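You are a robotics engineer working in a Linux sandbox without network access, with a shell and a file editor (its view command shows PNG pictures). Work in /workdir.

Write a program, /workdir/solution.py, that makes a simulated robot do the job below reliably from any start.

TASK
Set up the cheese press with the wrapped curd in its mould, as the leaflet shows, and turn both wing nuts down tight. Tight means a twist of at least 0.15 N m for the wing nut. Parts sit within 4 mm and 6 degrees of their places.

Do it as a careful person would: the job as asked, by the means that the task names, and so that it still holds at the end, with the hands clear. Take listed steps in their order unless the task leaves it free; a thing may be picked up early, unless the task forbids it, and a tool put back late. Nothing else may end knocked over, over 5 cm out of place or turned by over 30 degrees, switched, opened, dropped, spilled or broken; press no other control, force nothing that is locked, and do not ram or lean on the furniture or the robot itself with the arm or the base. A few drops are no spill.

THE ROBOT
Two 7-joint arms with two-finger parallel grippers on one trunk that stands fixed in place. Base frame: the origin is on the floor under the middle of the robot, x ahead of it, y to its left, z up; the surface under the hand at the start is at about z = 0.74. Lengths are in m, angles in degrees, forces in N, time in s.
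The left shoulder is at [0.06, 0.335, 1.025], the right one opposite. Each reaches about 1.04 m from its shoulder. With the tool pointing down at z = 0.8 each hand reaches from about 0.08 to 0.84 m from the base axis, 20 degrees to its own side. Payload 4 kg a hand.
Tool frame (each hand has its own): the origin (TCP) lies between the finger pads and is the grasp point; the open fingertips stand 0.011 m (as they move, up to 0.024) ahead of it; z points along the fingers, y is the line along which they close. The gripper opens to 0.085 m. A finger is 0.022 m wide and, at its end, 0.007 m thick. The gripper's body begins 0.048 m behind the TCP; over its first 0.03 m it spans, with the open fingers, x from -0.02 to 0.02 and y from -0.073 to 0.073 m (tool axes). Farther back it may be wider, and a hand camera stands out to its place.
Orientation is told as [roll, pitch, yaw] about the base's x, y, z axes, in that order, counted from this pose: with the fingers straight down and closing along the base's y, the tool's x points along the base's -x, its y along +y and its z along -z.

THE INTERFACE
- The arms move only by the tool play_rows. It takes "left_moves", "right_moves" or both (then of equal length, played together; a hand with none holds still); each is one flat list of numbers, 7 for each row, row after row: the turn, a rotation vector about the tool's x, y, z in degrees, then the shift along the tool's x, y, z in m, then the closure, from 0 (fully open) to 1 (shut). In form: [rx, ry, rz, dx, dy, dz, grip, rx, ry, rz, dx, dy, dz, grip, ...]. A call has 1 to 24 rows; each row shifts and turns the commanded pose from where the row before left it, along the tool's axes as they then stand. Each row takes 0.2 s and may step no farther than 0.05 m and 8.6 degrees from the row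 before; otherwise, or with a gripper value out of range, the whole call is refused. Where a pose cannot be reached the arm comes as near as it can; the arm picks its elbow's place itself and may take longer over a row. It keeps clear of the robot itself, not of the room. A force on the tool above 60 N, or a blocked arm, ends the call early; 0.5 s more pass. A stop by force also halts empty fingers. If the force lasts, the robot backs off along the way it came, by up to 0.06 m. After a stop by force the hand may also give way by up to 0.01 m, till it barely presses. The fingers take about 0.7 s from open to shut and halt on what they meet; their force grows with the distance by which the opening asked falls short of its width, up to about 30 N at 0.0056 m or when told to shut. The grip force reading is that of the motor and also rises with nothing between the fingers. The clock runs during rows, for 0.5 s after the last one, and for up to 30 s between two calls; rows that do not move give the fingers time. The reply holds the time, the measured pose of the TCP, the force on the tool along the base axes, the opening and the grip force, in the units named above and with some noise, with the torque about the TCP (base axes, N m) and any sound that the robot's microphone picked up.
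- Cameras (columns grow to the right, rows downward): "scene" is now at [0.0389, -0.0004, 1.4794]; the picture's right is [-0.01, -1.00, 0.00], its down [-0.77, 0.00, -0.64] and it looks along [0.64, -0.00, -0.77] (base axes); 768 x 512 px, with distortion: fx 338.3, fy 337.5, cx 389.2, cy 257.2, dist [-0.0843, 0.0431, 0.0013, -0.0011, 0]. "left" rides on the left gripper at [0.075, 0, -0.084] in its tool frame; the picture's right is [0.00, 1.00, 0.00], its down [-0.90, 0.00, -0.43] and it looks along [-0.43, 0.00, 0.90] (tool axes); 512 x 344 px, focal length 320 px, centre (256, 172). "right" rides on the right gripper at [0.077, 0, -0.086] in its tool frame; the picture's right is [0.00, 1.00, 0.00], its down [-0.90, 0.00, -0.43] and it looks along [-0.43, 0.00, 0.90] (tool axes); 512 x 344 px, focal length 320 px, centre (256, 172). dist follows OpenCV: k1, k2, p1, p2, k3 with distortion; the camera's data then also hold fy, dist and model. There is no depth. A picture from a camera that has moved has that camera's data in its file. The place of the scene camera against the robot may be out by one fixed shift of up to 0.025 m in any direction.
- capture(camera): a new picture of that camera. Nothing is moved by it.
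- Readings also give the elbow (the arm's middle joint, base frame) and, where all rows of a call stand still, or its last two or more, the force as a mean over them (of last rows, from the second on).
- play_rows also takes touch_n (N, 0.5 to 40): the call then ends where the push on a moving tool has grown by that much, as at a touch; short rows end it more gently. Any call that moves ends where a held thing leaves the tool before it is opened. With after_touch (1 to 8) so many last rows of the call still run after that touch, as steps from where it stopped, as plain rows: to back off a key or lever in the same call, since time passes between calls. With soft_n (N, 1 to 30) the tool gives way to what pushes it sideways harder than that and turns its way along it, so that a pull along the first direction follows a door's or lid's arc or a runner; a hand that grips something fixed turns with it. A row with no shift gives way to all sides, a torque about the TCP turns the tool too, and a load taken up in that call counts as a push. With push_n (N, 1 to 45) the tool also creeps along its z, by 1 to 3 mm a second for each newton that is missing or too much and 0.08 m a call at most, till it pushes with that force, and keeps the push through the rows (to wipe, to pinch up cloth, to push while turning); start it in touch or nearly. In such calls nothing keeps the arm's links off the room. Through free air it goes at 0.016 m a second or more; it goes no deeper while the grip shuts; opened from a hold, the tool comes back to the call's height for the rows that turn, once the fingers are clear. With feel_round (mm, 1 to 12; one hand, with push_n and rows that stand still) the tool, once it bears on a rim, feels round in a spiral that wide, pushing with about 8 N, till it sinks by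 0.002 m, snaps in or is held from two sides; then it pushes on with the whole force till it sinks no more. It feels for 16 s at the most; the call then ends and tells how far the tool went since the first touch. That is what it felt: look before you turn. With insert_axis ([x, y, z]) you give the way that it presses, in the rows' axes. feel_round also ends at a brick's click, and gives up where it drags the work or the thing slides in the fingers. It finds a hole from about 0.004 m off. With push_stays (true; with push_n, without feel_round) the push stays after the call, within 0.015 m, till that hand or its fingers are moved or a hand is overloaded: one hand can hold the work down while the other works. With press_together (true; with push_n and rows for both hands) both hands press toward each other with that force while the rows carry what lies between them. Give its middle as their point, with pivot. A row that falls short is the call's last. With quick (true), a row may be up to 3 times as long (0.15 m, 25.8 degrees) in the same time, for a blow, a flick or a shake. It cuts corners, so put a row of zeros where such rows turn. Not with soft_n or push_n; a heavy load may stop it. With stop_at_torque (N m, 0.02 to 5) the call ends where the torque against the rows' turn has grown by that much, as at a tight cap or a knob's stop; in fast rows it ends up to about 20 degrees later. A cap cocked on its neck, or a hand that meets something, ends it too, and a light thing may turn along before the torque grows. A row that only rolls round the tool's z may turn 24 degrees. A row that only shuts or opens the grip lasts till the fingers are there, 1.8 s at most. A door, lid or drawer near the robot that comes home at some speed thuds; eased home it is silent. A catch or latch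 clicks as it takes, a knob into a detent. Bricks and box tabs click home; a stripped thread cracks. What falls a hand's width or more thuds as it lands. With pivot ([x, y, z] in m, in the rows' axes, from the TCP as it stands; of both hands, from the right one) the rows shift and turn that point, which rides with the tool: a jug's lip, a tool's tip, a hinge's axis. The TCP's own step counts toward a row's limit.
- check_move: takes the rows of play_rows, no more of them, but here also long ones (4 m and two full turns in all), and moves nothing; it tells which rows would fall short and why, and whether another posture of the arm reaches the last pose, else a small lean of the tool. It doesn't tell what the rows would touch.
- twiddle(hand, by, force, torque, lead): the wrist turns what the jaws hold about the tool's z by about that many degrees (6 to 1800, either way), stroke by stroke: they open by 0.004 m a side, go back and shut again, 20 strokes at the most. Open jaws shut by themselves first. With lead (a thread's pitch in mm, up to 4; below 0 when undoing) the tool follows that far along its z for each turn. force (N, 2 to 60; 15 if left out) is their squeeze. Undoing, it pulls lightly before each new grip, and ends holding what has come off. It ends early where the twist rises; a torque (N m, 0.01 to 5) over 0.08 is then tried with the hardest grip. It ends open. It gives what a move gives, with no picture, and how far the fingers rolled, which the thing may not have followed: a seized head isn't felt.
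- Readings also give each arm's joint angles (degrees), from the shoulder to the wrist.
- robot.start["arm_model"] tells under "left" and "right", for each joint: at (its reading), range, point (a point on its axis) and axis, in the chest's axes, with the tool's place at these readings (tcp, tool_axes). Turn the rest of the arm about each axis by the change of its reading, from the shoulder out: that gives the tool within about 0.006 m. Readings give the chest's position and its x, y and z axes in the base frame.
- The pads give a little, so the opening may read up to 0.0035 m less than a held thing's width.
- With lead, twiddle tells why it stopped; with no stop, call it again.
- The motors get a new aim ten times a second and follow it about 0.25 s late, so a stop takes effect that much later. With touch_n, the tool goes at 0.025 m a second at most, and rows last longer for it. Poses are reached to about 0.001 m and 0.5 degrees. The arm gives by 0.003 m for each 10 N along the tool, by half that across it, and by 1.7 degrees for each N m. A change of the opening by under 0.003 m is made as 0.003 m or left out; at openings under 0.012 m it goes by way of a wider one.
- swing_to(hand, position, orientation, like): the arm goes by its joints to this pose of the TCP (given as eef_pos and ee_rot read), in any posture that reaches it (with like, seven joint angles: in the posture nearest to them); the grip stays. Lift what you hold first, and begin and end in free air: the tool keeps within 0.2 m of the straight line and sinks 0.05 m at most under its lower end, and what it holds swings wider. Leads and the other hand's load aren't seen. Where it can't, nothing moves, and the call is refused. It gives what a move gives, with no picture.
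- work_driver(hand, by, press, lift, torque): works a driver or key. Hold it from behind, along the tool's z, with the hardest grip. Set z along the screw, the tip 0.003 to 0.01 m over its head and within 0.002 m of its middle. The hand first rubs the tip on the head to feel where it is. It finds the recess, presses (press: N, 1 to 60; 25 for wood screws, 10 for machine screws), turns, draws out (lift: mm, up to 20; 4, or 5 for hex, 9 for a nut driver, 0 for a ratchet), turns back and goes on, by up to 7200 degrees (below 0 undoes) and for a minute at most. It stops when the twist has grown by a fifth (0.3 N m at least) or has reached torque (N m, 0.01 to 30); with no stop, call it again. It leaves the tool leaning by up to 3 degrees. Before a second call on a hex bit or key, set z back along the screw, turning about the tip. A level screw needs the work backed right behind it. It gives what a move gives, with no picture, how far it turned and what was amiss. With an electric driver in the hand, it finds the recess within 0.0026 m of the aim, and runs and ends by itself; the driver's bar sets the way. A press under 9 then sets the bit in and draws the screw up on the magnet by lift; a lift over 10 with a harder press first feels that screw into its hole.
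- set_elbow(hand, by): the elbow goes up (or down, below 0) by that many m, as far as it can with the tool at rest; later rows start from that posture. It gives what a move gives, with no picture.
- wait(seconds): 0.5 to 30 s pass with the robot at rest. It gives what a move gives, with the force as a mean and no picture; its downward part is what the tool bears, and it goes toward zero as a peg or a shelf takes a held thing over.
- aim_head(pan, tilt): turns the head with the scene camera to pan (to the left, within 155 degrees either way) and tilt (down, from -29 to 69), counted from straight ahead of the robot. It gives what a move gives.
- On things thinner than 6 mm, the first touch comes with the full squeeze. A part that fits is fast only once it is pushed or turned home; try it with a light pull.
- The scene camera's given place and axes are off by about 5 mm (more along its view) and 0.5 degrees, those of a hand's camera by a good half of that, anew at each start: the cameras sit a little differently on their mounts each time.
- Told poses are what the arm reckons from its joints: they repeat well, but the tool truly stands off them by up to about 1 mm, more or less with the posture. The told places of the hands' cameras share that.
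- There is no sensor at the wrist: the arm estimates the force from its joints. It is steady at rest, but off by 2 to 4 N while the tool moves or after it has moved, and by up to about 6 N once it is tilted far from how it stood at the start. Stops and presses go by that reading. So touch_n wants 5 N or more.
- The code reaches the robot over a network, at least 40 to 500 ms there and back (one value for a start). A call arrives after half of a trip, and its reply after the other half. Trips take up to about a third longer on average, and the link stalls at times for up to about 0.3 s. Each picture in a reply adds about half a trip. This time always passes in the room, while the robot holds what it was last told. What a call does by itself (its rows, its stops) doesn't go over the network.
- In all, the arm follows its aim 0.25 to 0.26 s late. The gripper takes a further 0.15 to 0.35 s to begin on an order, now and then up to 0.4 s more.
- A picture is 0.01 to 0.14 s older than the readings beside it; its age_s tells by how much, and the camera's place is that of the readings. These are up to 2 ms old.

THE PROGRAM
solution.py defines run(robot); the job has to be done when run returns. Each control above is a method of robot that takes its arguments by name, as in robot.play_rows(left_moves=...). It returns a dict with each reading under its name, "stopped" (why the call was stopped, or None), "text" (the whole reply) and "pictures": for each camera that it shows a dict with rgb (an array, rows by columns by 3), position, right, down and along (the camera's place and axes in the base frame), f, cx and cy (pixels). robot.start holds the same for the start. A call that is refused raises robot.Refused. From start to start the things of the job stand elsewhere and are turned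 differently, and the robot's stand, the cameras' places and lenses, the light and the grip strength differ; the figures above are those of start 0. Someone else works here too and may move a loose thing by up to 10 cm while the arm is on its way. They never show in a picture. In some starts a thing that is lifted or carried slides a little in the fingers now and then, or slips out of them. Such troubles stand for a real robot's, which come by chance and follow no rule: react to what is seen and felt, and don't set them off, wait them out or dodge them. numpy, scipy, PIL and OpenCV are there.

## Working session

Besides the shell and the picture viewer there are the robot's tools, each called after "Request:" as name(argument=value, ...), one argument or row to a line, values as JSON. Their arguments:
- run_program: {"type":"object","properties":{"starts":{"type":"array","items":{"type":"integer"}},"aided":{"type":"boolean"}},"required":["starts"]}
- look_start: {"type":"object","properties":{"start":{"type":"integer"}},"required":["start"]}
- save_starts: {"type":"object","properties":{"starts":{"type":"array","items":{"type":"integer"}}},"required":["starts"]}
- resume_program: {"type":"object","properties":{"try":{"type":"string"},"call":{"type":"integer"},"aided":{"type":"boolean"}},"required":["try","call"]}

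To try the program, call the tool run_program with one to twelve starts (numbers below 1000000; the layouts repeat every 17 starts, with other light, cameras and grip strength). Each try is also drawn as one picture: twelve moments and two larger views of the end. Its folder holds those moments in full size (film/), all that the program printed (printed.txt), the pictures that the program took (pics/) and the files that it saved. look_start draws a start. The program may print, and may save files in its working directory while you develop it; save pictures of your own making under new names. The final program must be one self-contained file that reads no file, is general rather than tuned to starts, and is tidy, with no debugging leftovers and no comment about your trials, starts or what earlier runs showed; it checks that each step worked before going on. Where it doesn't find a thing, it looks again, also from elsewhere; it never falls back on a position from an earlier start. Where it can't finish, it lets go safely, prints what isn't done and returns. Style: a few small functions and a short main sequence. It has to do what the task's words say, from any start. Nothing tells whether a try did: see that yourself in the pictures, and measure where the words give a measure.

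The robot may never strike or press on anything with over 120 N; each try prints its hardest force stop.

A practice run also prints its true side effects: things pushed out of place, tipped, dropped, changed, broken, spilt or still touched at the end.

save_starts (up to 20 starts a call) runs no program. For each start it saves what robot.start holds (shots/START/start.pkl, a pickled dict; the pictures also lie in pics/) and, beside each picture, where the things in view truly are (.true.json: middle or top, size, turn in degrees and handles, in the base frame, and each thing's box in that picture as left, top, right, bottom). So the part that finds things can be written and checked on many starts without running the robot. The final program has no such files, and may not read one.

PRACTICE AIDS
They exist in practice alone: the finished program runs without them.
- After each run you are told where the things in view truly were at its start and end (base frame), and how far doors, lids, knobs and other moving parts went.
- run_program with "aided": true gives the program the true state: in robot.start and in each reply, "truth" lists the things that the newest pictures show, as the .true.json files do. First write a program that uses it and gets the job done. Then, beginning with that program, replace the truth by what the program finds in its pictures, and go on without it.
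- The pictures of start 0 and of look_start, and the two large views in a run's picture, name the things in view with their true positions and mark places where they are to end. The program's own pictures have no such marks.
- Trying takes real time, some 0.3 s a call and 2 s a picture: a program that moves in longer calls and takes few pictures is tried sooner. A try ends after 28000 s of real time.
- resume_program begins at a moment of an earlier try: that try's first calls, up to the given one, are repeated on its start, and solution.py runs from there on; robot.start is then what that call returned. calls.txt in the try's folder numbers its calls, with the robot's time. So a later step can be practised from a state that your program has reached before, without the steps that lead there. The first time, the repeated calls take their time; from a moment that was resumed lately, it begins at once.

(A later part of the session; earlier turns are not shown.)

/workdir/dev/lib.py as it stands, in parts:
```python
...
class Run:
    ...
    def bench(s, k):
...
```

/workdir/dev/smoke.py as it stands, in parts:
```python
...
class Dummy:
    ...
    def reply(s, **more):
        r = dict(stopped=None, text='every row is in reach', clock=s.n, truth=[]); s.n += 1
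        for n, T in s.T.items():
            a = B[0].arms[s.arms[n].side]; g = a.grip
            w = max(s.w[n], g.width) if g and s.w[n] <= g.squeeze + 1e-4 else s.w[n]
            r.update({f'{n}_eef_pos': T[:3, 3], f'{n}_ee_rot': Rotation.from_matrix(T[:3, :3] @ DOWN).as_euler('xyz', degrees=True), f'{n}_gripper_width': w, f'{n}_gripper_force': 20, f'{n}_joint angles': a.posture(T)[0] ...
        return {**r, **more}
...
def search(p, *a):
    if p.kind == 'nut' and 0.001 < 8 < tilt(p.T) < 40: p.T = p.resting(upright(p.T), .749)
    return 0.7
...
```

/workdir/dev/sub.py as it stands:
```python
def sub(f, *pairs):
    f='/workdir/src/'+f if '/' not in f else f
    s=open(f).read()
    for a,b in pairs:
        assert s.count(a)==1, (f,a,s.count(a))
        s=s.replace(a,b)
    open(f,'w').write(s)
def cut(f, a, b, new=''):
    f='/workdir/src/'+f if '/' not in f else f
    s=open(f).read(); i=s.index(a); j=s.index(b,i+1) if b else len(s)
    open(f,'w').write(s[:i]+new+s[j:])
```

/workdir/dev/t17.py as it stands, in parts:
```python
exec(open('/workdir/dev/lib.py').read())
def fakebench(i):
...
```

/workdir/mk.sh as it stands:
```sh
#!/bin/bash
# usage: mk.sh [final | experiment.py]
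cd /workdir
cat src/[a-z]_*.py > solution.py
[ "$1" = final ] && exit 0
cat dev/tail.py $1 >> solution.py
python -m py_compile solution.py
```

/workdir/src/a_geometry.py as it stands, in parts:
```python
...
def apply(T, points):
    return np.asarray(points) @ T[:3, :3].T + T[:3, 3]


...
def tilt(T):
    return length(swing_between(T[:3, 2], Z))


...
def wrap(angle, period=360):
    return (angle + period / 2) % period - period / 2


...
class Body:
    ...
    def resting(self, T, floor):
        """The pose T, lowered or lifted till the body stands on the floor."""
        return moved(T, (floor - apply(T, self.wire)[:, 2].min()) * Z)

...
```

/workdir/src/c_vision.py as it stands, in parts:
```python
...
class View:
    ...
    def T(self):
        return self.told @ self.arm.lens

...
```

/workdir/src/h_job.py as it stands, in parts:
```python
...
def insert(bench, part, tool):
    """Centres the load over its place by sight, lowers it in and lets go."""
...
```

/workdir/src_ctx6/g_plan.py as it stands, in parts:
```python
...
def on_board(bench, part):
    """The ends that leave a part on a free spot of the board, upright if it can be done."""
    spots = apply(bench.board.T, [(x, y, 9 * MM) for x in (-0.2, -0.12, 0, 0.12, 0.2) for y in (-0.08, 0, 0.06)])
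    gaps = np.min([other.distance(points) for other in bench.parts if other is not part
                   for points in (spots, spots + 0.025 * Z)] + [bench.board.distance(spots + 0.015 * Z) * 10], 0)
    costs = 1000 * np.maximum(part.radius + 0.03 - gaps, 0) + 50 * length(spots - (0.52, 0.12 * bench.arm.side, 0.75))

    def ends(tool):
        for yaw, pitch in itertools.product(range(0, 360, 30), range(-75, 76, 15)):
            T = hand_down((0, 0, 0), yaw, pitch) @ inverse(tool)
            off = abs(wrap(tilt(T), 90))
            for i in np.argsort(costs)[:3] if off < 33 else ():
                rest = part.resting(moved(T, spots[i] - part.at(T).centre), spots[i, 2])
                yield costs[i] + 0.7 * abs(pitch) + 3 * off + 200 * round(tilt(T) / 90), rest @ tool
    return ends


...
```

```bash
cd /workdir && sed -i 's/\[0\]\[3\] \* \[1, a.side, 1\]/[0][3]/' dev/smoke.py && grep -v ELBOW /tmp/smoke/log.txt | awk '/put_on nut/{f=1} f' | head -50 | cut -c1-220
```

```text
[596 385s p103] ===== put_on nut real 24 cpu 24
[625 408s p106] plan nut 0s right
[625 408s p106] plan nut 6s right grip 1 | [ 0.6278 -0.2921  0.7747] lean 0 q [-16.  59. -40.  78.  40.  58. -22.] | [ 0.5303 -0.0284  0.7751] lean 0 q [ 12.  58. -40.  80.  40.  57.  89.]
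[627 410s p106] jaw 0.0480 width 0.0480 gf 20
[652 433s p107] lower ends 0.0 above; z 0.7687 F [0 0 0] q [-16.  59. -40.  78.  41.  58. -22.]
[652 433s p107] jaw 0.0480 width 0.0480 gf 20
[654 435s p107] jaw 0.0300 width 0.0385 gf 20
[661 441s p108]   hold 0.70 nut [ 0.6481 -0.2898  0.7725] tilt 83.4 yaw -82.8 [20.3  1.  11.2] [-77.5 -73.2  72.2] w 0.0385 gf 20
[671 450s p108] lower ends 0.0 above; z 0.7611 F [0 0 0] q [ -1.  61. -40.  74.  41.  59.  75.]
[672 451s p108] jaw 0.0540 width 0.0540 gf 20
[672 451s p108] put_down [ 0.6134 -0.1469  0.7611] lean 0
[689 462s p111] plan nut 0s right
[689 462s p111] plan nut 1s right
[689 462s p111] SHOVE [ 0.5808 -0.1625  0.7772] [ 0.6037 -0.1432  0.7772]
[690 463s p111] jaw 0.0000 width 0.0385 gf 20
[695 467s p111] lower ends 0.0 above; z 0.7772 F [0 0 0] q [ -3.  56. -40.  83.  40.  56.  -7.]
[714 480s p114] plan nut 0s right
[714 480s p114] plan nut 1s right
[714 480s p114] SHOVE [ 0.5863 -0.1195  0.7772] [ 0.6093 -0.1388  0.7772]
[715 481s p114] jaw 0.0000 width 0.0385 gf 20
[718 484s p114] lower ends 0.0 above; z 0.7772 F [0 0 0] q [  2.  58. -40.  78.  40.  58. -89.]
[737 497s p117] plan nut 0s right
[737 497s p117] plan nut 1s right
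[737 497s p117] SHOVE [ 0.6352 -0.1169  0.7772] [ 0.6122 -0.1361  0.7772]
[738 498s p117] jaw 0.0000 width 0.0385 gf 20
[742 501s p117] lower ends 0.0 above; z 0.7772 F [0 0 0] q [  3.  63. -40.  66.  39.  64.  -4.]
[760 513s p120] plan nut 0s right
[760 513s p120] plan nut 1s right
[760 513s p120] SHOVE [ 0.5863 -0.1195  0.7772] [ 0.6093 -0.1388  0.7772]
[761 514s p120] jaw 0.0000 width 0.0385 gf 20
[766 518s p120] lower ends 0.0 above; z 0.7772 F [0 0 0] q [  2.  58. -40.  78.  40.  58.  91.]
[785 531s p123] plan nut 0s right
[785 531s p123] plan nut 1s right
[785 531s p123] SHOVE [ 0.6338 -0.1594  0.7772] [ 0.6109 -0.1401  0.7772]
[786 532s p123] jaw 0.0000 width 0.0385 gf 20
[791 536s p123] lower ends 0.0 above; z 0.7772 F [0 0 0] q [ -2.  61. -40.  70.  40.  62. -81.]
[812 549s p127]   press 0.70 rel [-0. -0. 24.] dish [0.3394 0.0263 0.764 ] tilt 0.0 yaw -146.8
[812 549s p127]   press 0.70 rel [-0.  0. 28.] mould [0.3394 0.0263 0.768 ] tilt 0.0 yaw 168.2
[812 549s p127]   press 0.70 rel [-0.  0. 36.] curd [0.3394 0.0263 0.776 ] tilt 0.0 yaw -86.8
[812 549s p127]   press 0.70 rel [-0.  0. 74.] follower [0.3394 0.0263 0.814 ] tilt 0.0 yaw 108.2
[812 549s p127]   press 0.70 rel [-0.  0. 88.] block [0.3394 0.0263 0.828 ] tilt 0.0 yaw -101.8
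[812 549s p127]   press 0.70 rel [  0.  -0. 122.] bar [0.3394 0.0263 0.862 ] tilt 0.0 yaw 93.2
[812 549s p127] PRINT Mishap: the nut is not in its place
[887 589s p143]   press 0.70 rel [-0. -0. 24.] dish [0.3394 0.0263 0.764 ] tilt 0.0 yaw -146.8
[887 589s p143]   press 0.70 rel [-0.  0. 28.] mould [0.3394 0.0263 0.768 ] tilt 0.0 yaw 168.2
[887 589s p143]   press 0.70 rel [-0.  0. 36.] curd [0.3394 0.0263 0.776 ] tilt 0.0 yaw -86.8
[887 589s p143]   press 0.70 rel [-0.  0. 74.] follower [0.3394 0.0263 0.814 ] tilt 0.0 yaw 108.2
[887 589s p143]   press 0.70 rel [-0.  0. 88.] block [0.3394 0.0263 0.828 ] tilt 0.0 yaw -101.8
[887 589s p143]   press 0.70 rel [  0.  -0. 122.] bar [0.3394 0.0263 0.862 ] tilt 0.0 yaw 93.2
[910 603s p147]   press 0.70 rel [-0. -0. 24.] dish [0.3394 0.0263 0.764 ] tilt 0.0 yaw -146.8
```

```bash
cd /workdir && cat > /tmp/ed.py <<'EOF'
import sys; sys.path.insert(0,'/workdir/dev')
from sub import *
sub('g_plan.py',
('''    """The ends that leave a part on a free spot of the board, upright if it can be done."""''',
'''    """The ends that leave a part on a free spot of the board.

    It is to stand upright if that can be done, else to lie so that the wrist can take it either way round."""'''),
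("""            off = abs(wrap(tilt(T), 90))
""","""            off, lying = abs(wrap(tilt(T), 90)), round(tilt(T) / 90) * (200 + abs(wrap(yaw - 45 * side, 180)))
"""),
("3 * off + 200 * round(tilt(T) / 90), rest", "3 * off + lying, rest"),
("    spots = apply(bench.board.T, [(x", "    side = bench.arm.side\n    spots = apply(bench.board.T, [(x"),
("0.12 * bench.arm.side, 0.75", "0.12 * side, 0.75"))
sub('/workdir/dev/smoke.py', ("    if p.kind == 'nut' and 0.001 < 8", "    if p.kind == 'nut' and p.T[2, 3] < .8: p.T = p.resting(p.T, .749)\n    if p.kind == 'nut' and 8"))
EOF
python /tmp/ed.py; ./mk.sh; export OMP_NUM_THREADS=1 OPENBLAS_NUM_THREADS=1; timeout 500 python dev/smoke.py 0; grep -E "PRINT|Trace|Error|FINAL|plan nut|put_down" /tmp/smoke/log.txt | cut -c1-200 | head -30; grep -c ELBOW /tmp/smoke/log.txt; tail -25 /tmp/smoke/log.txt | cut -c1-160
```

```text
[1017] The press is set up and both nuts are tight.
done 661 48s
[94 55s p17] put_down [0.335  0.1041 0.8785] lean 0
[535 318s p106] plan nut 0s right
[535 318s p106] plan nut 4s right grip 1 | [ 0.6278 -0.2921  0.7751] lean 0 q [-16.  59. -40.  78.  40.  58. -22.] | [ 0.6049 -0.1305  0.7751] lean 0 q [   1.   60.  -40.   75.   40.   59. -107.]
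[550 329s p108] put_down [ 0.6169 -0.1437  0.7611] lean 0
[564 337s p111] plan nut 0s right
[564 337s p111] plan nut 2s right grip 1 | [ 0.6169 -0.1437  0.7751] lean 0 q [ -1.  60. -40.  73.  40.  60. -77.] | [ 0.529  -0.0346  0.7744] lean 75 q [-12.  88. -40.  58. -24.  79. 127.]
[580 349s p113] put_down [ 0.6024 -0.0261  0.7649] lean 75
[594 357s p116] plan nut 2s right grip 0 | [ 0.6023 -0.0205  0.7774] lean 0 q [ 13.  64. -40.  62.  39.  66. -46.] | [0.335  0.1041 0.9174] lean 0 q [ 35.  40. -40.  83.  27.  67. -61.]
[650 392s p127] plan nut 0s right
[650 392s p127] plan nut 1s right grip 1 | [ 0.5    -0.1822  0.7735] lean 0 q [  -6.   50.  -40.  101.   43.   46. -104.] | [ 0.5286 -0.034   0.7749] lean 75 q [-12.  88. -40.  58. -24.  79. 127.]
[667 405s p129] put_down [ 0.5257 -0.029   0.7653] lean 75
[681 413s p132] plan nut 2s right grip 0 | [ 0.5238 -0.0256  0.7774] lean 0 q [ 12.  57. -40.  81.  40.  56. -34.] | [ 0.3438 -0.0516  0.9174] lean 0 q [ 15.  26. -40. 106.  20.  55.  59.]
[1017 660s p193] PRINT The press is set up and both nuts are tight.
[1017 660s p193] FINAL dish [-0. -0. 24.] mould [-0.  0. 28.] curd [-0.  0. 36.] follower [-0.  0. 74.] block [-0.  0. 88.] bar [  0.  -0. 122.] nut [-78.   -0.  141.9] nut [ 78.   -0.  141.9]
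4
[982 639s p184] stroke 10/10 wound 20 w 0.0166 T [ 0.3438 -0.0516  0.9103] F [0 0 0] Tz 0 q3 -40.0 true nut nan base nan
[985 641s p185] stroke 10/10 wound 30 w 0.0166 T [ 0.3438 -0.0516  0.9103] F [0 0 0] Tz 0 q3 -40.0 true nut nan base nan
[988 643s p186] stroke 10/10 wound 40 w 0.0166 T [ 0.3438 -0.0516  0.9103] F [0 0 0] Tz 0 q3 -40.0 true nut nan base nan
[991 645s p187] stroke 10/10 wound 50 w 0.0166 T [ 0.3438 -0.0516  0.9102] F [0 0 0] Tz 0 q3 -40.0 true nut nan base nan
[994 647s p188] stroke 10/10 wound 60 w 0.0166 T [ 0.3438 -0.0516  0.9102] F [0 0 0] Tz 0 q3 -40.0 true nut nan base nan
[997 649s p189] jaw 0.0520 width 0.0520 gf 20
[1015 659s p193]   press 0.70 rel [-0. -0. 24.] dish [0.3394 0.0263 0.764 ] tilt 0.0 yaw -146.8
[1015 659s p193]   press 0.70 rel [-0.  0. 28.] mould [0.3394 0.0263 0.768 ] tilt 0.0 yaw 168.2
[1015 659s p193]   press 0.70 rel [-0.  0. 36.] curd [0.3394 0.0263 0.776 ] tilt 0.0 yaw -86.8
[1015 659s p193]   press 0.70 rel [-0.  0. 74.] follower [0.3394 0.0263 0.814 ] tilt 0.0 yaw 108.2
[1015 659s p193]   press 0.70 rel [-0.  0. 88.] block [0.3394 0.0263 0.828 ] tilt 0.0 yaw -101.8
[1015 659s p193]   press 0.70 rel [  0.  -0. 122.] bar [0.3394 0.0263 0.862 ] tilt 0.0 yaw 93.2
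[1015 659s p193]   press 0.70 rel [-78.   -0.  141.9] nut [0.335  0.1041 0.8819] tilt 0.0 yaw -10.8
[1015 659s p193]   press 0.70 rel [ 78.   -0.  141.9] nut [ 0.3438 -0.0516  0.8819] tilt 0.0 yaw 5.2
[1017 660s p193] seated True [-0. -0. 24.] dish [0.3394 0.0263 0.764 ] tilt 0.0 yaw -146.8
[1017 660s p193] seated True [-0.  0. 28.] mould [0.3394 0.0263 0.768 ] tilt 0.0 yaw 168.2
[1017 660s p193] seated True [-0.  0. 36.] curd [0.3394 0.0263 0.776 ] tilt 0.0 yaw -86.8
[1017 660s p193] seated True [-0.  0. 74.] follower [0.3394 0.0263 0.814 ] tilt 0.0 yaw 108.2
[1017 660s p193] seated True [-0.  0. 88.] block [0.3394 0.0263 0.828 ] tilt 0.0 yaw -101.8
[1017 660s p193] seated True [  0.  -0. 122.] bar [0.3394 0.0263 0.862 ] tilt 0.0 yaw 93.2
[1017 660s p193] seated True [-78.   -0.  141.9] nut [0.335  0.1041 0.8819] tilt 0.0 yaw -10.8
[1017 660s p193] seated True [ 78.   -0.  141.9] nut [ 0.3438 -0.0516  0.8819] tilt 0.0 yaw 5.2
[1017 660s p193] PRINT The press is set up and both nuts are tight.
[1017 660s p193] FINAL dish [-0. -0. 24.] mould [-0.  0. 28.] curd [-0.  0. 36.] follower [-0.  0. 74.] block [-0.  0. 88.] bar [  0.  -0. 122.] nut [-78.   -0.
[1017 660s p193] END elbow 0.44131449222401953 real 48 cpu 48
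```

Request:
run_program(
  starts=[34,39,40,41,42,43,45,46,47,48,49,50],
  aided=true,
)

```text
start 34: the program ran to its end; ended at 2531 s after 1755 calls; force stops 0; side effects: none; picture: runs/024_start34/film.png
truly, at the start (base frame, m): cheese press base middle [0.632, -0.018, 0.831], turned -87.0 degrees; drip dish middle [0.63, 0.207, 0.758], turned -87.0 degrees; cheese mould middle [0.662, -0.192, 0.782], turned -87.0 degrees; wrapped curd middle [0.495, -0.312, 0.769], turned -176.0 degrees; wooden follower middle [0.468, 0.231, 0.769], turned -164.0 degrees; push block middle [0.473, 0.105, 0.766], turned -175.0 degrees; pressing bar middle [0.518, -0.025, 0.768], turned -87.0 degrees; wing nut middle [0.494, -0.175, 0.758], turned 42.0 degrees; wing nut middle [0.637, -0.291, 0.758], turned -81.0 degrees; cheese press parts board middle [0.603, -0.02, 0.749], turned -87.0 degrees; cheese press leaflet middle [0.893, -0.125, 0.873], turned -86.0 degrees
truly, at the end (base frame, m): cheese press base middle [0.324, 0.025, 0.822], turned 83.0 degrees; drip dish middle [0.325, 0.026, 0.775], turned -137.0 degrees; cheese mould middle [0.325, 0.026, 0.803], turned 58.0 degrees; wooden follower middle [0.326, 0.027, 0.836], turned -168.0 degrees; push block middle [0.327, 0.026, 0.847], turned -120.0 degrees; pressing bar middle [0.423, -0.015, 0.756], turned -88.0 degrees; wing nut middle [0.491, -0.177, 0.758], turned 42.0 degrees; wing nut middle [0.638, -0.293, 0.758], turned -81.0 degrees; teal t-shirt middle [0.608, -0.589, 0.775], its own corners (two of the hem, then the upper outer ends) [[0.633, -0.649, 0.741], [0.586, -0.599, 0.741], [0.619, -0.483, 0.741], [0.648, -0.565, 0.741]], the middle of its top edge [0.63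, -0.573, 0.817], 17% lying open
[166] Mishap: stopped in row 2 (left hand): the held thing left the tool; the commanded pose is now the measured one
[445] Mishap: stopped in row 1 (right hand): the held thing left the tool; the commanded pose is now the measured one
[806] Mishap: stopped in row 4 (right hand): the held thing left the tool; the commanded pose is now the measured one
[893] Mishap: the bar was not found
[1114] Mishap: the bar is not in its place
[1341] Mishap: the bar is not in its place
[1454] Mishap: the bar is no longer where it was
[1549] Mishap: the bar is no longer where it was
[1647] Mishap: the fingers missed the bar
[1750] Mishap: the fingers missed the bar
[1755] Not done: the bar is not in its place; the nut is not in its place; the nut is not in its place; a nut is not tight; a nut is not tight

start 39: the program ran to its end; ended at 2299 s after 1563 calls; force stops 0; side effects: none; picture: runs/024_start39/film.png
truly, at the start (base frame, m): cheese press base middle [0.634, -0.074, 0.831], turned -91.0 degrees; drip dish middle [0.704, 0.194, 0.758], turned -22.0 degrees; cheese mould middle [0.693, -0.287, 0.782], turned 161.0 degrees; wrapped curd middle [0.596, -0.272, 0.769], turned -106.0 degrees; wooden follower middle [0.527, 0.173, 0.769], turned -71.0 degrees; push block middle [0.485, 0.075, 0.766], turned 25.0 degrees; pressing bar middle [0.519, -0.073, 0.768], turned -91.0 degrees; wing nut middle [0.486, -0.234, 0.758], turned 39.0 degrees; wing nut middle [0.463, -0.324, 0.749], turned 116.0 degrees; cheese press parts board middle [0.604, -0.074, 0.749], turned -91.0 degrees
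truly, at the end (base frame, m): cheese press base middle [0.318, -0.206, 0.822], turned 80.0 degrees; drip dish middle [0.319, -0.207, 0.775], turned -63.0 degrees; cheese mould middle [0.319, -0.208, 0.803], turned 137.0 degrees; wooden follower middle [0.319, -0.209, 0.836], turned -171.0 degrees; push block middle [0.318, -0.209, 0.847], turned -111.0 degrees; pressing bar middle [0.318, -0.205, 0.873], turned -100.0 degrees; wing nut middle [0.332, -0.13, 0.893], turned -43.0 degrees; wing nut middle [0.305, -0.283, 0.894], turned 0.0 degrees; teal t-shirt middle [0.608, -0.639, 0.775], its own corners (two of the hem, then the upper outer ends) [[0.633, -0.699, 0.741], [0.586, -0.649, 0.741], [0.619, -0.533, 0.741], [0.648, -0.615, 0.741]], the middle of its top edge [0.63, -0.623, 0.817], 17% lying open; cheese press parts board middle [0.605, -0.074, 0.749], turned -90.0 degrees
[91] Mishap: stopped in row 11 (right hand): the held thing left the tool; the commanded pose is now the measured one
[123] Mishap: the way is blocked
[590] Mishap: stopped in row 19 (left hand): the arm was blocked (upper arm on something outside); the commanded pose is now the measured one
[808] Mishap: stopped in row 5 (right hand): the held thing left the tool; the commanded pose is now the measured one
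[1563] Not done: the curd is not in its place

start 40: the program ran to its end; ended at 1740 s after 1094 calls; force stops 0; side effects: none; picture: runs/024_start40/film.png
truly, at the start (base frame, m): cheese press base middle [0.628, 0.028, 0.831], turned -90.0 degrees; drip dish middle [0.664, 0.292, 0.758], turned -72.0 degrees; cheese mould middle [0.727, -0.188, 0.782], turned -166.0 degrees; wrapped curd middle [0.631, -0.251, 0.769], turned -4.0 degrees; wooden follower middle [0.486, 0.312, 0.769], turned 163.0 degrees; push block middle [0.477, 0.211, 0.766], turned 139.0 degrees; pressing bar middle [0.513, 0.027, 0.768], turned -90.0 degrees; wing nut middle [0.56, -0.131, 0.758], turned 22.0 degrees; wing nut middle [0.553, -0.266, 0.758], turned -121.0 degrees; cheese press parts board middle [0.598, 0.027, 0.749], turned -90.0 degrees; teal t-shirt middle [0.608, -0.539, 0.775], its own corners (two of the hem, then the upper outer ends) [[0.633, -0.599, 0.741], [0.586, -0.549, 0.741], [0.619, -0.433, 0.741], [0.648, -0.515, 0.741]], the middle of its top edge [0.63, -0.523, 0.817], 17% lying open
truly, at the end (base frame, m): cheese press base middle [0.333, 0.026, 0.822], turned 94.0 degrees; drip dish middle [0.333, 0.027, 0.775], turned -7.0 degrees; cheese mould middle [0.333, 0.028, 0.803], turned -176.0 degrees; wooden follower middle [0.333, 0.027, 0.836], turned -163.0 degrees; push block middle [0.333, 0.028, 0.847], turned -23.0 degrees; pressing bar middle [0.332, 0.027, 0.873], turned -87.0 degrees; wing nut middle [0.327, 0.104, 0.893], turned 38.0 degrees; wing nut middle [0.338, -0.051, 0.894], turned -179.0 degrees; teal t-shirt middle [0.608, -0.539, 0.775], its own corners (two of the hem, then the upper outer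 ends) [[0.633, -0.599, 0.741], [0.586, -0.549, 0.741], [0.619, -0.433, 0.741], [0.648, -0.515, 0.741]], the middle of its top edge [0.63, -0.523, 0.817], 17% lying open
[1094] The press is set up and both nuts are tight.

start 41: the program ran to its end; ended at 1873 s after 1098 calls; force stops 0; side effects: none; picture: runs/024_start41/film.png
truly, at the start (base frame, m): cheese press base middle [0.656, -0.022, 0.83], turned 172.0 degrees; drip dish middle [0.65, 0.233, 0.758], turned -94.0 degrees; cheese mould middle [0.662, 0.099, 0.782], turned 98.0 degrees; wrapped curd middle [0.653, -0.294, 0.769], turned -27.0 degrees; wooden follower middle [0.543, 0.275, 0.769], turned -94.0 degrees; push block middle [0.472, 0.275, 0.763], turned 104.0 degrees; pressing bar middle [0.509, 0.017, 0.768], turned -94.0 degrees; wing nut middle [0.47, -0.116, 0.758], turned -81.0 degrees; wing nut middle [0.494, -0.289, 0.758], turned -120.0 degrees; cheese press parts board middle [0.594, 0.011, 0.749], turned -94.0 degrees; cheese press leaflet middle [0.901, -0.053, 0.873], turned -94.0 degrees
truly, at the end (base frame, m): cheese press base middle [0.302, 0.032, 0.822], turned 75.0 degrees; drip dish middle [0.303, 0.032, 0.775], turned 130.0 degrees; cheese mould middle [0.303, 0.032, 0.803], turned -112.0 degrees; wooden follower middle [0.303, 0.032, 0.836], turned 100.0 degrees; push block middle [0.303, 0.032, 0.847], turned 150.0 degrees; pressing bar middle [0.303, 0.031, 0.873], turned -105.0 degrees; wing nut middle [0.322, 0.107, 0.894], turned -85.0 degrees; wing nut middle [0.282, -0.044, 0.893], turned 171.0 degrees; teal t-shirt middle [0.608, -0.539, 0.775], its own corners (two of the hem, then the upper outer ends) [[0.633, -0.599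, 0.741], [0.586, -0.549, 0.741], [0.619, -0.433, 0.741], [0.648, -0.515, 0.741]], the middle of its top edge [0.63, -0.523, 0.817], 17% lying open
[1098] The press is set up and both nuts are tight.

start 42: the program ran to its end; ended at 1918 s after 1179 calls; force stops 0; side effects: none; picture: runs/024_start42/film.png
truly, at the start (base frame, m): cheese press base middle [0.652, 0.063, 0.831], turned 83.0 degrees; drip dish middle [0.636, 0.278, 0.758], turned -168.0 degrees; cheese mould middle [0.735, -0.164, 0.782], turned -72.0 degrees; wrapped curd middle [0.492, -0.243, 0.769], turned -179.0 degrees; wooden follower middle [0.48, 0.313, 0.769], turned -155.0 degrees; push block middle [0.506, 0.221, 0.766], turned -26.0 degrees; pressing bar middle [0.512, 0.007, 0.768], turned -86.0 degrees; wing nut middle [0.463, -0.086, 0.75], turned -58.0 degrees; wing nut middle [0.731, -0.267, 0.758], turned -145.0 degrees; cheese press parts board middle [0.597, 0.014, 0.749], turned -86.0 degrees; teal t-shirt middle [0.608, -0.539, 0.775], its own corners (two of the hem, then the upper outer ends) [[0.633, -0.599, 0.741], [0.586, -0.549, 0.741], [0.619, -0.433, 0.741], [0.648, -0.515, 0.741]], the middle of its top edge [0.63, -0.523, 0.817], 17% lying open
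truly, at the end (base frame, m): cheese press base middle [0.325, 0.071, 0.822], turned -80.0 degrees; drip dish middle [0.327, 0.071, 0.775], turned -174.0 degrees; cheese mould middle [0.327, 0.072, 0.803], turned -78.0 degrees; wooden follower middle [0.326, 0.072, 0.836], turned 155.0 degrees; push block middle [0.325, 0.072, 0.847], turned 179.0 degrees; pressing bar middle [0.325, 0.071, 0.873], turned -81.0 degrees; wing nut middle [0.338, -0.006, 0.894], turned -53.0 degrees; wing nut middle [0.312, 0.148, 0.893], turned -4.0 degrees; teal t-shirt middle [0.608, -0.539, 0.775], its own corners (two of the hem, then the upper outer ends) [[0.633, -0.599, 0.741], [0.586, -0.549, 0.741], [0.619, -0.433, 0.741], [0.648, -0.515, 0.741]], the middle of its top edge [0.63, -0.523, 0.817], 17% lying open
[1179] The press is set up and both nuts are tight.

start 43: the program ran to its end; ended at 2074 s after 1382 calls; force stops 0; side effects: none; picture: runs/024_start43/film.png
truly, at the start (base frame, m): cheese press base middle [0.635, -0.04, 0.831], turned -90.0 degrees; drip dish middle [0.65, 0.245, 0.758], turned 127.0 degrees; cheese mould middle [0.653, -0.202, 0.782], turned -176.0 degrees; wrapped curd middle [0.677, -0.344, 0.769], turned -25.0 degrees; wooden follower middle [0.529, 0.12, 0.769], turned 169.0 degrees; push block middle [0.466, 0.257, 0.764], turned -6.0 degrees; pressing bar middle [0.52, -0.04, 0.768], turned -90.0 degrees; wing nut middle [0.456, -0.072, 0.749], turned 174.0 degrees; wing nut middle [0.583, -0.248, 0.758], turned 169.0 degrees; cheese press parts board middle [0.605, -0.04, 0.749], turned -90.0 degrees
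truly, at the end (base frame, m): cheese press base middle [0.322, 0.021, 0.822], turned 82.0 degrees; drip dish middle [0.323, 0.021, 0.775], turned 118.0 degrees; cheese mould middle [0.324, 0.021, 0.803], turned -95.0 degrees; wooden follower middle [0.324, 0.021, 0.836], turned 105.0 degrees; push block middle [0.324, 0.022, 0.847], turned -43.0 degrees; pressing bar middle [0.322, 0.022, 0.873], turned -98.0 degrees; wing nut middle [0.311, -0.056, 0.894], turned -45.0 degrees; wing nut middle [0.333, 0.098, 0.893], turned -168.0 degrees; teal t-shirt middle [0.608, -0.589, 0.775], its own corners (two of the hem, then the upper outer ends) [[0.633, -0.649, 0.741], [0.586, -0.599, 0.741], [0.619, -0.483, 0.741], [0.648, -0.565, 0.741]], the middle of its top edge [0.63, -0.573, 0.817], 17% lying open
[376] Mishap: the follower was not found
[498] Mishap: stopped in row 4 (left hand): the held thing left the tool; the commanded pose is now the measured one
[1382] The press is set up and both nuts are tight.

start 45: the program ran to its end; ended at 1541 s after 1106 calls; force stops 0; side effects: none; picture: runs/024_start45/film.png
truly, at the start (base frame, m): cheese press base middle [0.685, -0.04, 0.831], turned -90.0 degrees; drip dish middle [0.731, 0.231, 0.758], turned -46.0 degrees; cheese mould middle [0.798, -0.22, 0.78], turned 43.0 degrees; wrapped curd middle [0.533, -0.308, 0.769], turned -166.0 degrees; wooden follower middle [0.557, 0.246, 0.769], turned 9.0 degrees; push block middle [0.54, 0.13, 0.766], turned -111.0 degrees; pressing bar middle [0.57, -0.04, 0.768], turned -90.0 degrees; wing nut middle [0.532, -0.206, 0.758], turned 170.0 degrees; wing nut middle [0.641, -0.193, 0.758], turned -113.0 degrees; cheese press parts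 board middle [0.655, -0.04, 0.749], turned -90.0 degrees
truly, at the end (base frame, m): cheese press base middle [0.389, 0.02, 0.822], turned 87.0 degrees; drip dish middle [0.388, 0.02, 0.775], turned -125.0 degrees; cheese mould middle [0.387, 0.02, 0.803], turned 55.0 degrees; wooden follower middle [0.386, 0.021, 0.836], turned 5.0 degrees; push block middle [0.386, 0.021, 0.847], turned -175.0 degrees; pressing bar middle [0.389, 0.02, 0.873], turned -94.0 degrees; wing nut middle [0.394, 0.098, 0.893], turned 69.0 degrees; wing nut middle [0.385, -0.058, 0.894], turned 79.0 degrees; teal t-shirt middle [0.658, -0.589, 0.775], its own corners (two of the hem, then the upper outer ends) [[0.683, -0.649, 0.741], [0.636, -0.599, 0.741], [0.669, -0.483, 0.741], [0.698, -0.565, 0.741]], the middle of its top edge [0.68, -0.573, 0.817], 17% lying open
[1106] The press is set up and both nuts are tight.

start 46: the program ran to its end; ended at 1663 s after 1236 calls; force stops 0; side effects: none; picture: runs/024_start46/film.png
truly, at the start (base frame, m): cheese press base middle [0.683, 0.055, 0.831], turned 98.0 degrees; drip dish middle [0.662, 0.278, 0.758], turned -99.0 degrees; cheese mould middle [0.694, -0.184, 0.782], turned -96.0 degrees; wrapped curd middle [0.636, -0.35, 0.766], turned -82.0 degrees; wooden follower middle [0.472, 0.234, 0.766], turned -53.0 degrees; push block middle [0.533, 0.114, 0.766], turned 32.0 degrees; pressing bar middle [0.525, -0.025, 0.768], turned -91.0 degrees; wing nut middle [0.424, -0.182, 0.749], turned -135.0 degrees; wing nut middle [0.531, -0.318, 0.758], turned -56.0 degrees; cheese press parts board middle [0.61, -0.026, 0.749], turned -91.0 degrees
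truly, at the end (base frame, m): cheese press base middle [0.359, 0.037, 0.822], turned -87.0 degrees; drip dish middle [0.36, 0.037, 0.775], turned 175.0 degrees; cheese mould middle [0.36, 0.037, 0.803], turned 0.0 degrees; wooden follower middle [0.359, 0.037, 0.836], turned -63.0 degrees; push block middle [0.359, 0.037, 0.847], turned 9.0 degrees; pressing bar middle [0.359, 0.038, 0.873], turned -87.0 degrees; wing nut middle [0.355, 0.115, 0.893], turned 104.0 degrees; wing nut middle [0.364, -0.04, 0.894], turned -4.0 degrees; teal t-shirt middle [0.608, -0.589, 0.775], its own corners (two of the hem, then the upper outer ends) [[0.633, -0.649, 0.741], [0.586, -0.599, 0.741], [0.619, -0.483, 0.741], [0.648, -0.565, 0.741]], the middle of its top edge [0.63, -0.573, 0.817], 17% lying open
[512] Mishap: the bar has slipped
[1236] The press is set up and both nuts are tight.

start 47: the program ran to its end; ended at 1570 s after 1125 calls; force stops 0; side effects: none; picture: runs/024_start47/film.png
truly, at the start (base frame, m): cheese press base middle [0.699, 0.114, 0.831], turned -91.0 degrees; drip dish middle [0.708, 0.435, 0.757], turned 118.0 degrees; cheese mould middle [0.742, -0.052, 0.782], turned 31.0 degrees; wrapped curd middle [0.631, -0.204, 0.767], turned 166.0 degrees; wooden follower middle [0.566, 0.373, 0.769], turned -14.0 degrees; push block middle [0.552, 0.282, 0.766], turned -69.0 degrees; pressing bar middle [0.584, 0.115, 0.768], turned -91.0 degrees; wing nut middle [0.497, -0.057, 0.749], turned 109.0 degrees; wing nut middle [0.57, -0.154, 0.758], turned -73.0 degrees; cheese press parts board middle [0.669, 0.114, 0.749], turned -91.0 degrees
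truly, at the end (base frame, m): cheese press base middle [0.385, 0.116, 0.822], turned 95.0 degrees; drip dish middle [0.386, 0.117, 0.775], turned 2.0 degrees; cheese mould middle [0.386, 0.117, 0.803], turned 51.0 degrees; wooden follower middle [0.386, 0.118, 0.836], turned 141.0 degrees; push block middle [0.386, 0.118, 0.847], turned 115.0 degrees; pressing bar middle [0.385, 0.117, 0.873], turned -85.0 degrees; wing nut middle [0.378, 0.194, 0.893], turned -117.0 degrees; wing nut middle [0.392, 0.039, 0.894], turned 170.0 degrees; teal t-shirt middle [0.659, -0.439, 0.775], its own corners (two of the hem, then the upper outer ends) [[0.683, -0.499, 0.741], [0.636, -0.448, 0.741], [0.67, -0.333, 0.741], [0.698, -0.414, 0.741]], the middle of its top edge [0.68, -0.423, 0.817], 17% lying open; cheese press parts board middle [0.669, 0.114, 0.749], turned -91.0 degrees
[1125] The press is set up and both nuts are tight.

start 48: the program ran to its end; ended at 1663 s after 1184 calls; force stops 0; side effects: none; picture: runs/024_start48/film.png
truly, at the start (base frame, m): cheese press base middle [0.715, -0.031, 0.831], turned -168.0 degrees; drip dish middle [0.733, 0.262, 0.758], turned 144.0 degrees; cheese mould middle [0.728, -0.188, 0.782], turned 86.0 degrees; wrapped curd middle [0.643, -0.272, 0.769], turned -178.0 degrees; wooden follower middle [0.585, 0.278, 0.767], turned 152.0 degrees; push block middle [0.514, 0.127, 0.763], turned 106.0 degrees; pressing bar middle [0.57, -0.04, 0.768], turned -90.0 degrees; wing nut middle [0.492, -0.144, 0.749], turned 106.0 degrees; wing nut middle [0.755, -0.286, 0.758], turned 4.0 degrees; cheese press parts board middle [0.655, -0.04, 0.749], turned -90.0 degrees; teal t-shirt middle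 [0.658, -0.589, 0.775], its own corners (two of the hem, then the upper outer ends) [[0.683, -0.649, 0.741], [0.636, -0.599, 0.741], [0.669, -0.483, 0.741], [0.698, -0.565, 0.741]], the middle of its top edge [0.68, -0.573, 0.817], 17% lying open
truly, at the end (base frame, m): cheese press base middle [0.397, 0.033, 0.822], turned -103.0 degrees; drip dish middle [0.398, 0.033, 0.775], turned -18.0 degrees; cheese mould middle [0.397, 0.033, 0.803], turned -45.0 degrees; wooden follower middle [0.398, 0.033, 0.836], turned -42.0 degrees; push block middle [0.399, 0.033, 0.847], turned 19.0 degrees; pressing bar middle [0.397, 0.032, 0.873], turned -104.0 degrees; wing nut middle [0.415, 0.109, 0.895], turned -67.0 degrees; wing nut middle [0.38, -0.043, 0.892], turned 86.0 degrees; teal t-shirt middle [0.658, -0.589, 0.775], its own corners (two of the hem, then the upper outer ends) [[0.683, -0.649, 0.741], [0.636, -0.599, 0.741], [0.669, -0.483, 0.741], [0.698, -0.565, 0.741]], the middle of its top edge [0.68, -0.573, 0.817], 17% lying open
[1184] The press is set up and both nuts are tight.

start 49: the program ran to its end; ended at 1663 s after 1153 calls; force stops 0; side effects: none; picture: runs/024_start49/film.png
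truly, at the start (base frame, m): cheese press base middle [0.723, -0.053, 0.831], turned -81.0 degrees; drip dish middle [0.727, 0.21, 0.758], turned -24.0 degrees; cheese mould middle [0.777, -0.242, 0.782], turned 92.0 degrees; wrapped curd middle [0.617, -0.336, 0.769], turned -145.0 degrees; wooden follower middle [0.523, 0.214, 0.766], turned -142.0 degrees; push block middle [0.607, 0.19, 0.766], turned -47.0 degrees; pressing bar middle [0.577, -0.033, 0.768], turned -91.0 degrees; wing nut middle [0.554, -0.191, 0.758], turned 81.0 degrees; wing nut middle [0.516, -0.304, 0.749], turned 10.0 degrees; cheese press parts board middle [0.662, -0.034, 0.749], turned -91.0 degrees
truly, at the end (base frame, m): cheese press base middle [0.397, 0.03, 0.822], turned -97.0 degrees; drip dish middle [0.396, 0.03, 0.775], turned 29.0 degrees; cheese mould middle [0.398, 0.03, 0.803], turned 173.0 degrees; wooden follower middle [0.398, 0.03, 0.836], turned -165.0 degrees; push block middle [0.399, 0.03, 0.847], turned -143.0 degrees; pressing bar middle [0.398, 0.03, 0.873], turned -98.0 degrees; wing nut middle [0.407, 0.108, 0.894], turned 24.0 degrees; wing nut middle [0.387, -0.047, 0.893], turned -166.0 degrees; teal t-shirt middle [0.658, -0.589, 0.775], its own corners (two of the hem, then the upper outer ends) [[0.683, -0.649, 0.741], [0.636, -0.599, 0.741], [0.669, -0.483, 0.741], [0.698, -0.565, 0.741]], the middle of its top edge [0.68, -0.573, 0.817], 17% lying open
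[1153] The press is set up and both nuts are tight.

start 50: the program ran to its end; ended at 1740 s after 1168 calls; force stops 0; side effects: none; picture: runs/024_start50/film.png
truly, at the start (base frame, m): cheese press base middle [0.685, 0.01, 0.831], turned -90.0 degrees; drip dish middle [0.704, 0.287, 0.758], turned 5.0 degrees; cheese mould middle [0.805, -0.204, 0.778], turned 80.0 degrees; wrapped curd middle [0.678, -0.242, 0.769], turned -76.0 degrees; wooden follower middle [0.597, 0.3, 0.769], turned -177.0 degrees; push block middle [0.55, 0.19, 0.766], turned 22.0 degrees; pressing bar middle [0.57, 0.01, 0.768], turned -90.0 degrees; wing nut middle [0.627, -0.177, 0.758], turned 102.0 degrees; wing nut middle [0.755, -0.275, 0.758], turned -37.0 degrees; cheese press parts board middle [0.655, 0.01, 0.749], turned -90.0 degrees; teal t-shirt middle [0.658, -0.539, 0.775], its own corners (two of the hem, then the upper outer ends) [[0.683, -0.599, 0.741], [0.636, -0.549, 0.741], [0.669, -0.433, 0.741], [0.698, -0.515, 0.741]], the middle of its top edge [0.68, -0.523, 0.817], 17% lying open
truly, at the end (base frame, m): cheese press base middle [0.392, 0.029, 0.822], turned 92.0 degrees; drip dish middle [0.393, 0.03, 0.775], turned -69.0 degrees; cheese mould middle [0.393, 0.03, 0.803], turned -97.0 degrees; wooden follower middle [0.394, 0.029, 0.836], turned 5.0 degrees; push block middle [0.394, 0.03, 0.847], turned 39.0 degrees; pressing bar middle [0.391, 0.03, 0.873], turned -88.0 degrees; wing nut middle [0.394, -0.049, 0.894], turned -87.0 degrees; wing nut middle [0.39, 0.107, 0.893], turned 174.0 degrees; teal t-shirt middle [0.658, -0.539, 0.775], its own corners (two of the hem, then the upper outer ends) [[0.683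, -0.599, 0.741], [0.636, -0.549, 0.741], [0.669, -0.433, 0.741], [0.698, -0.515, 0.741]], the middle of its top edge [0.68, -0.523, 0.817], 17% lying open
[1168] The press is set up and both nuts are tight.
```

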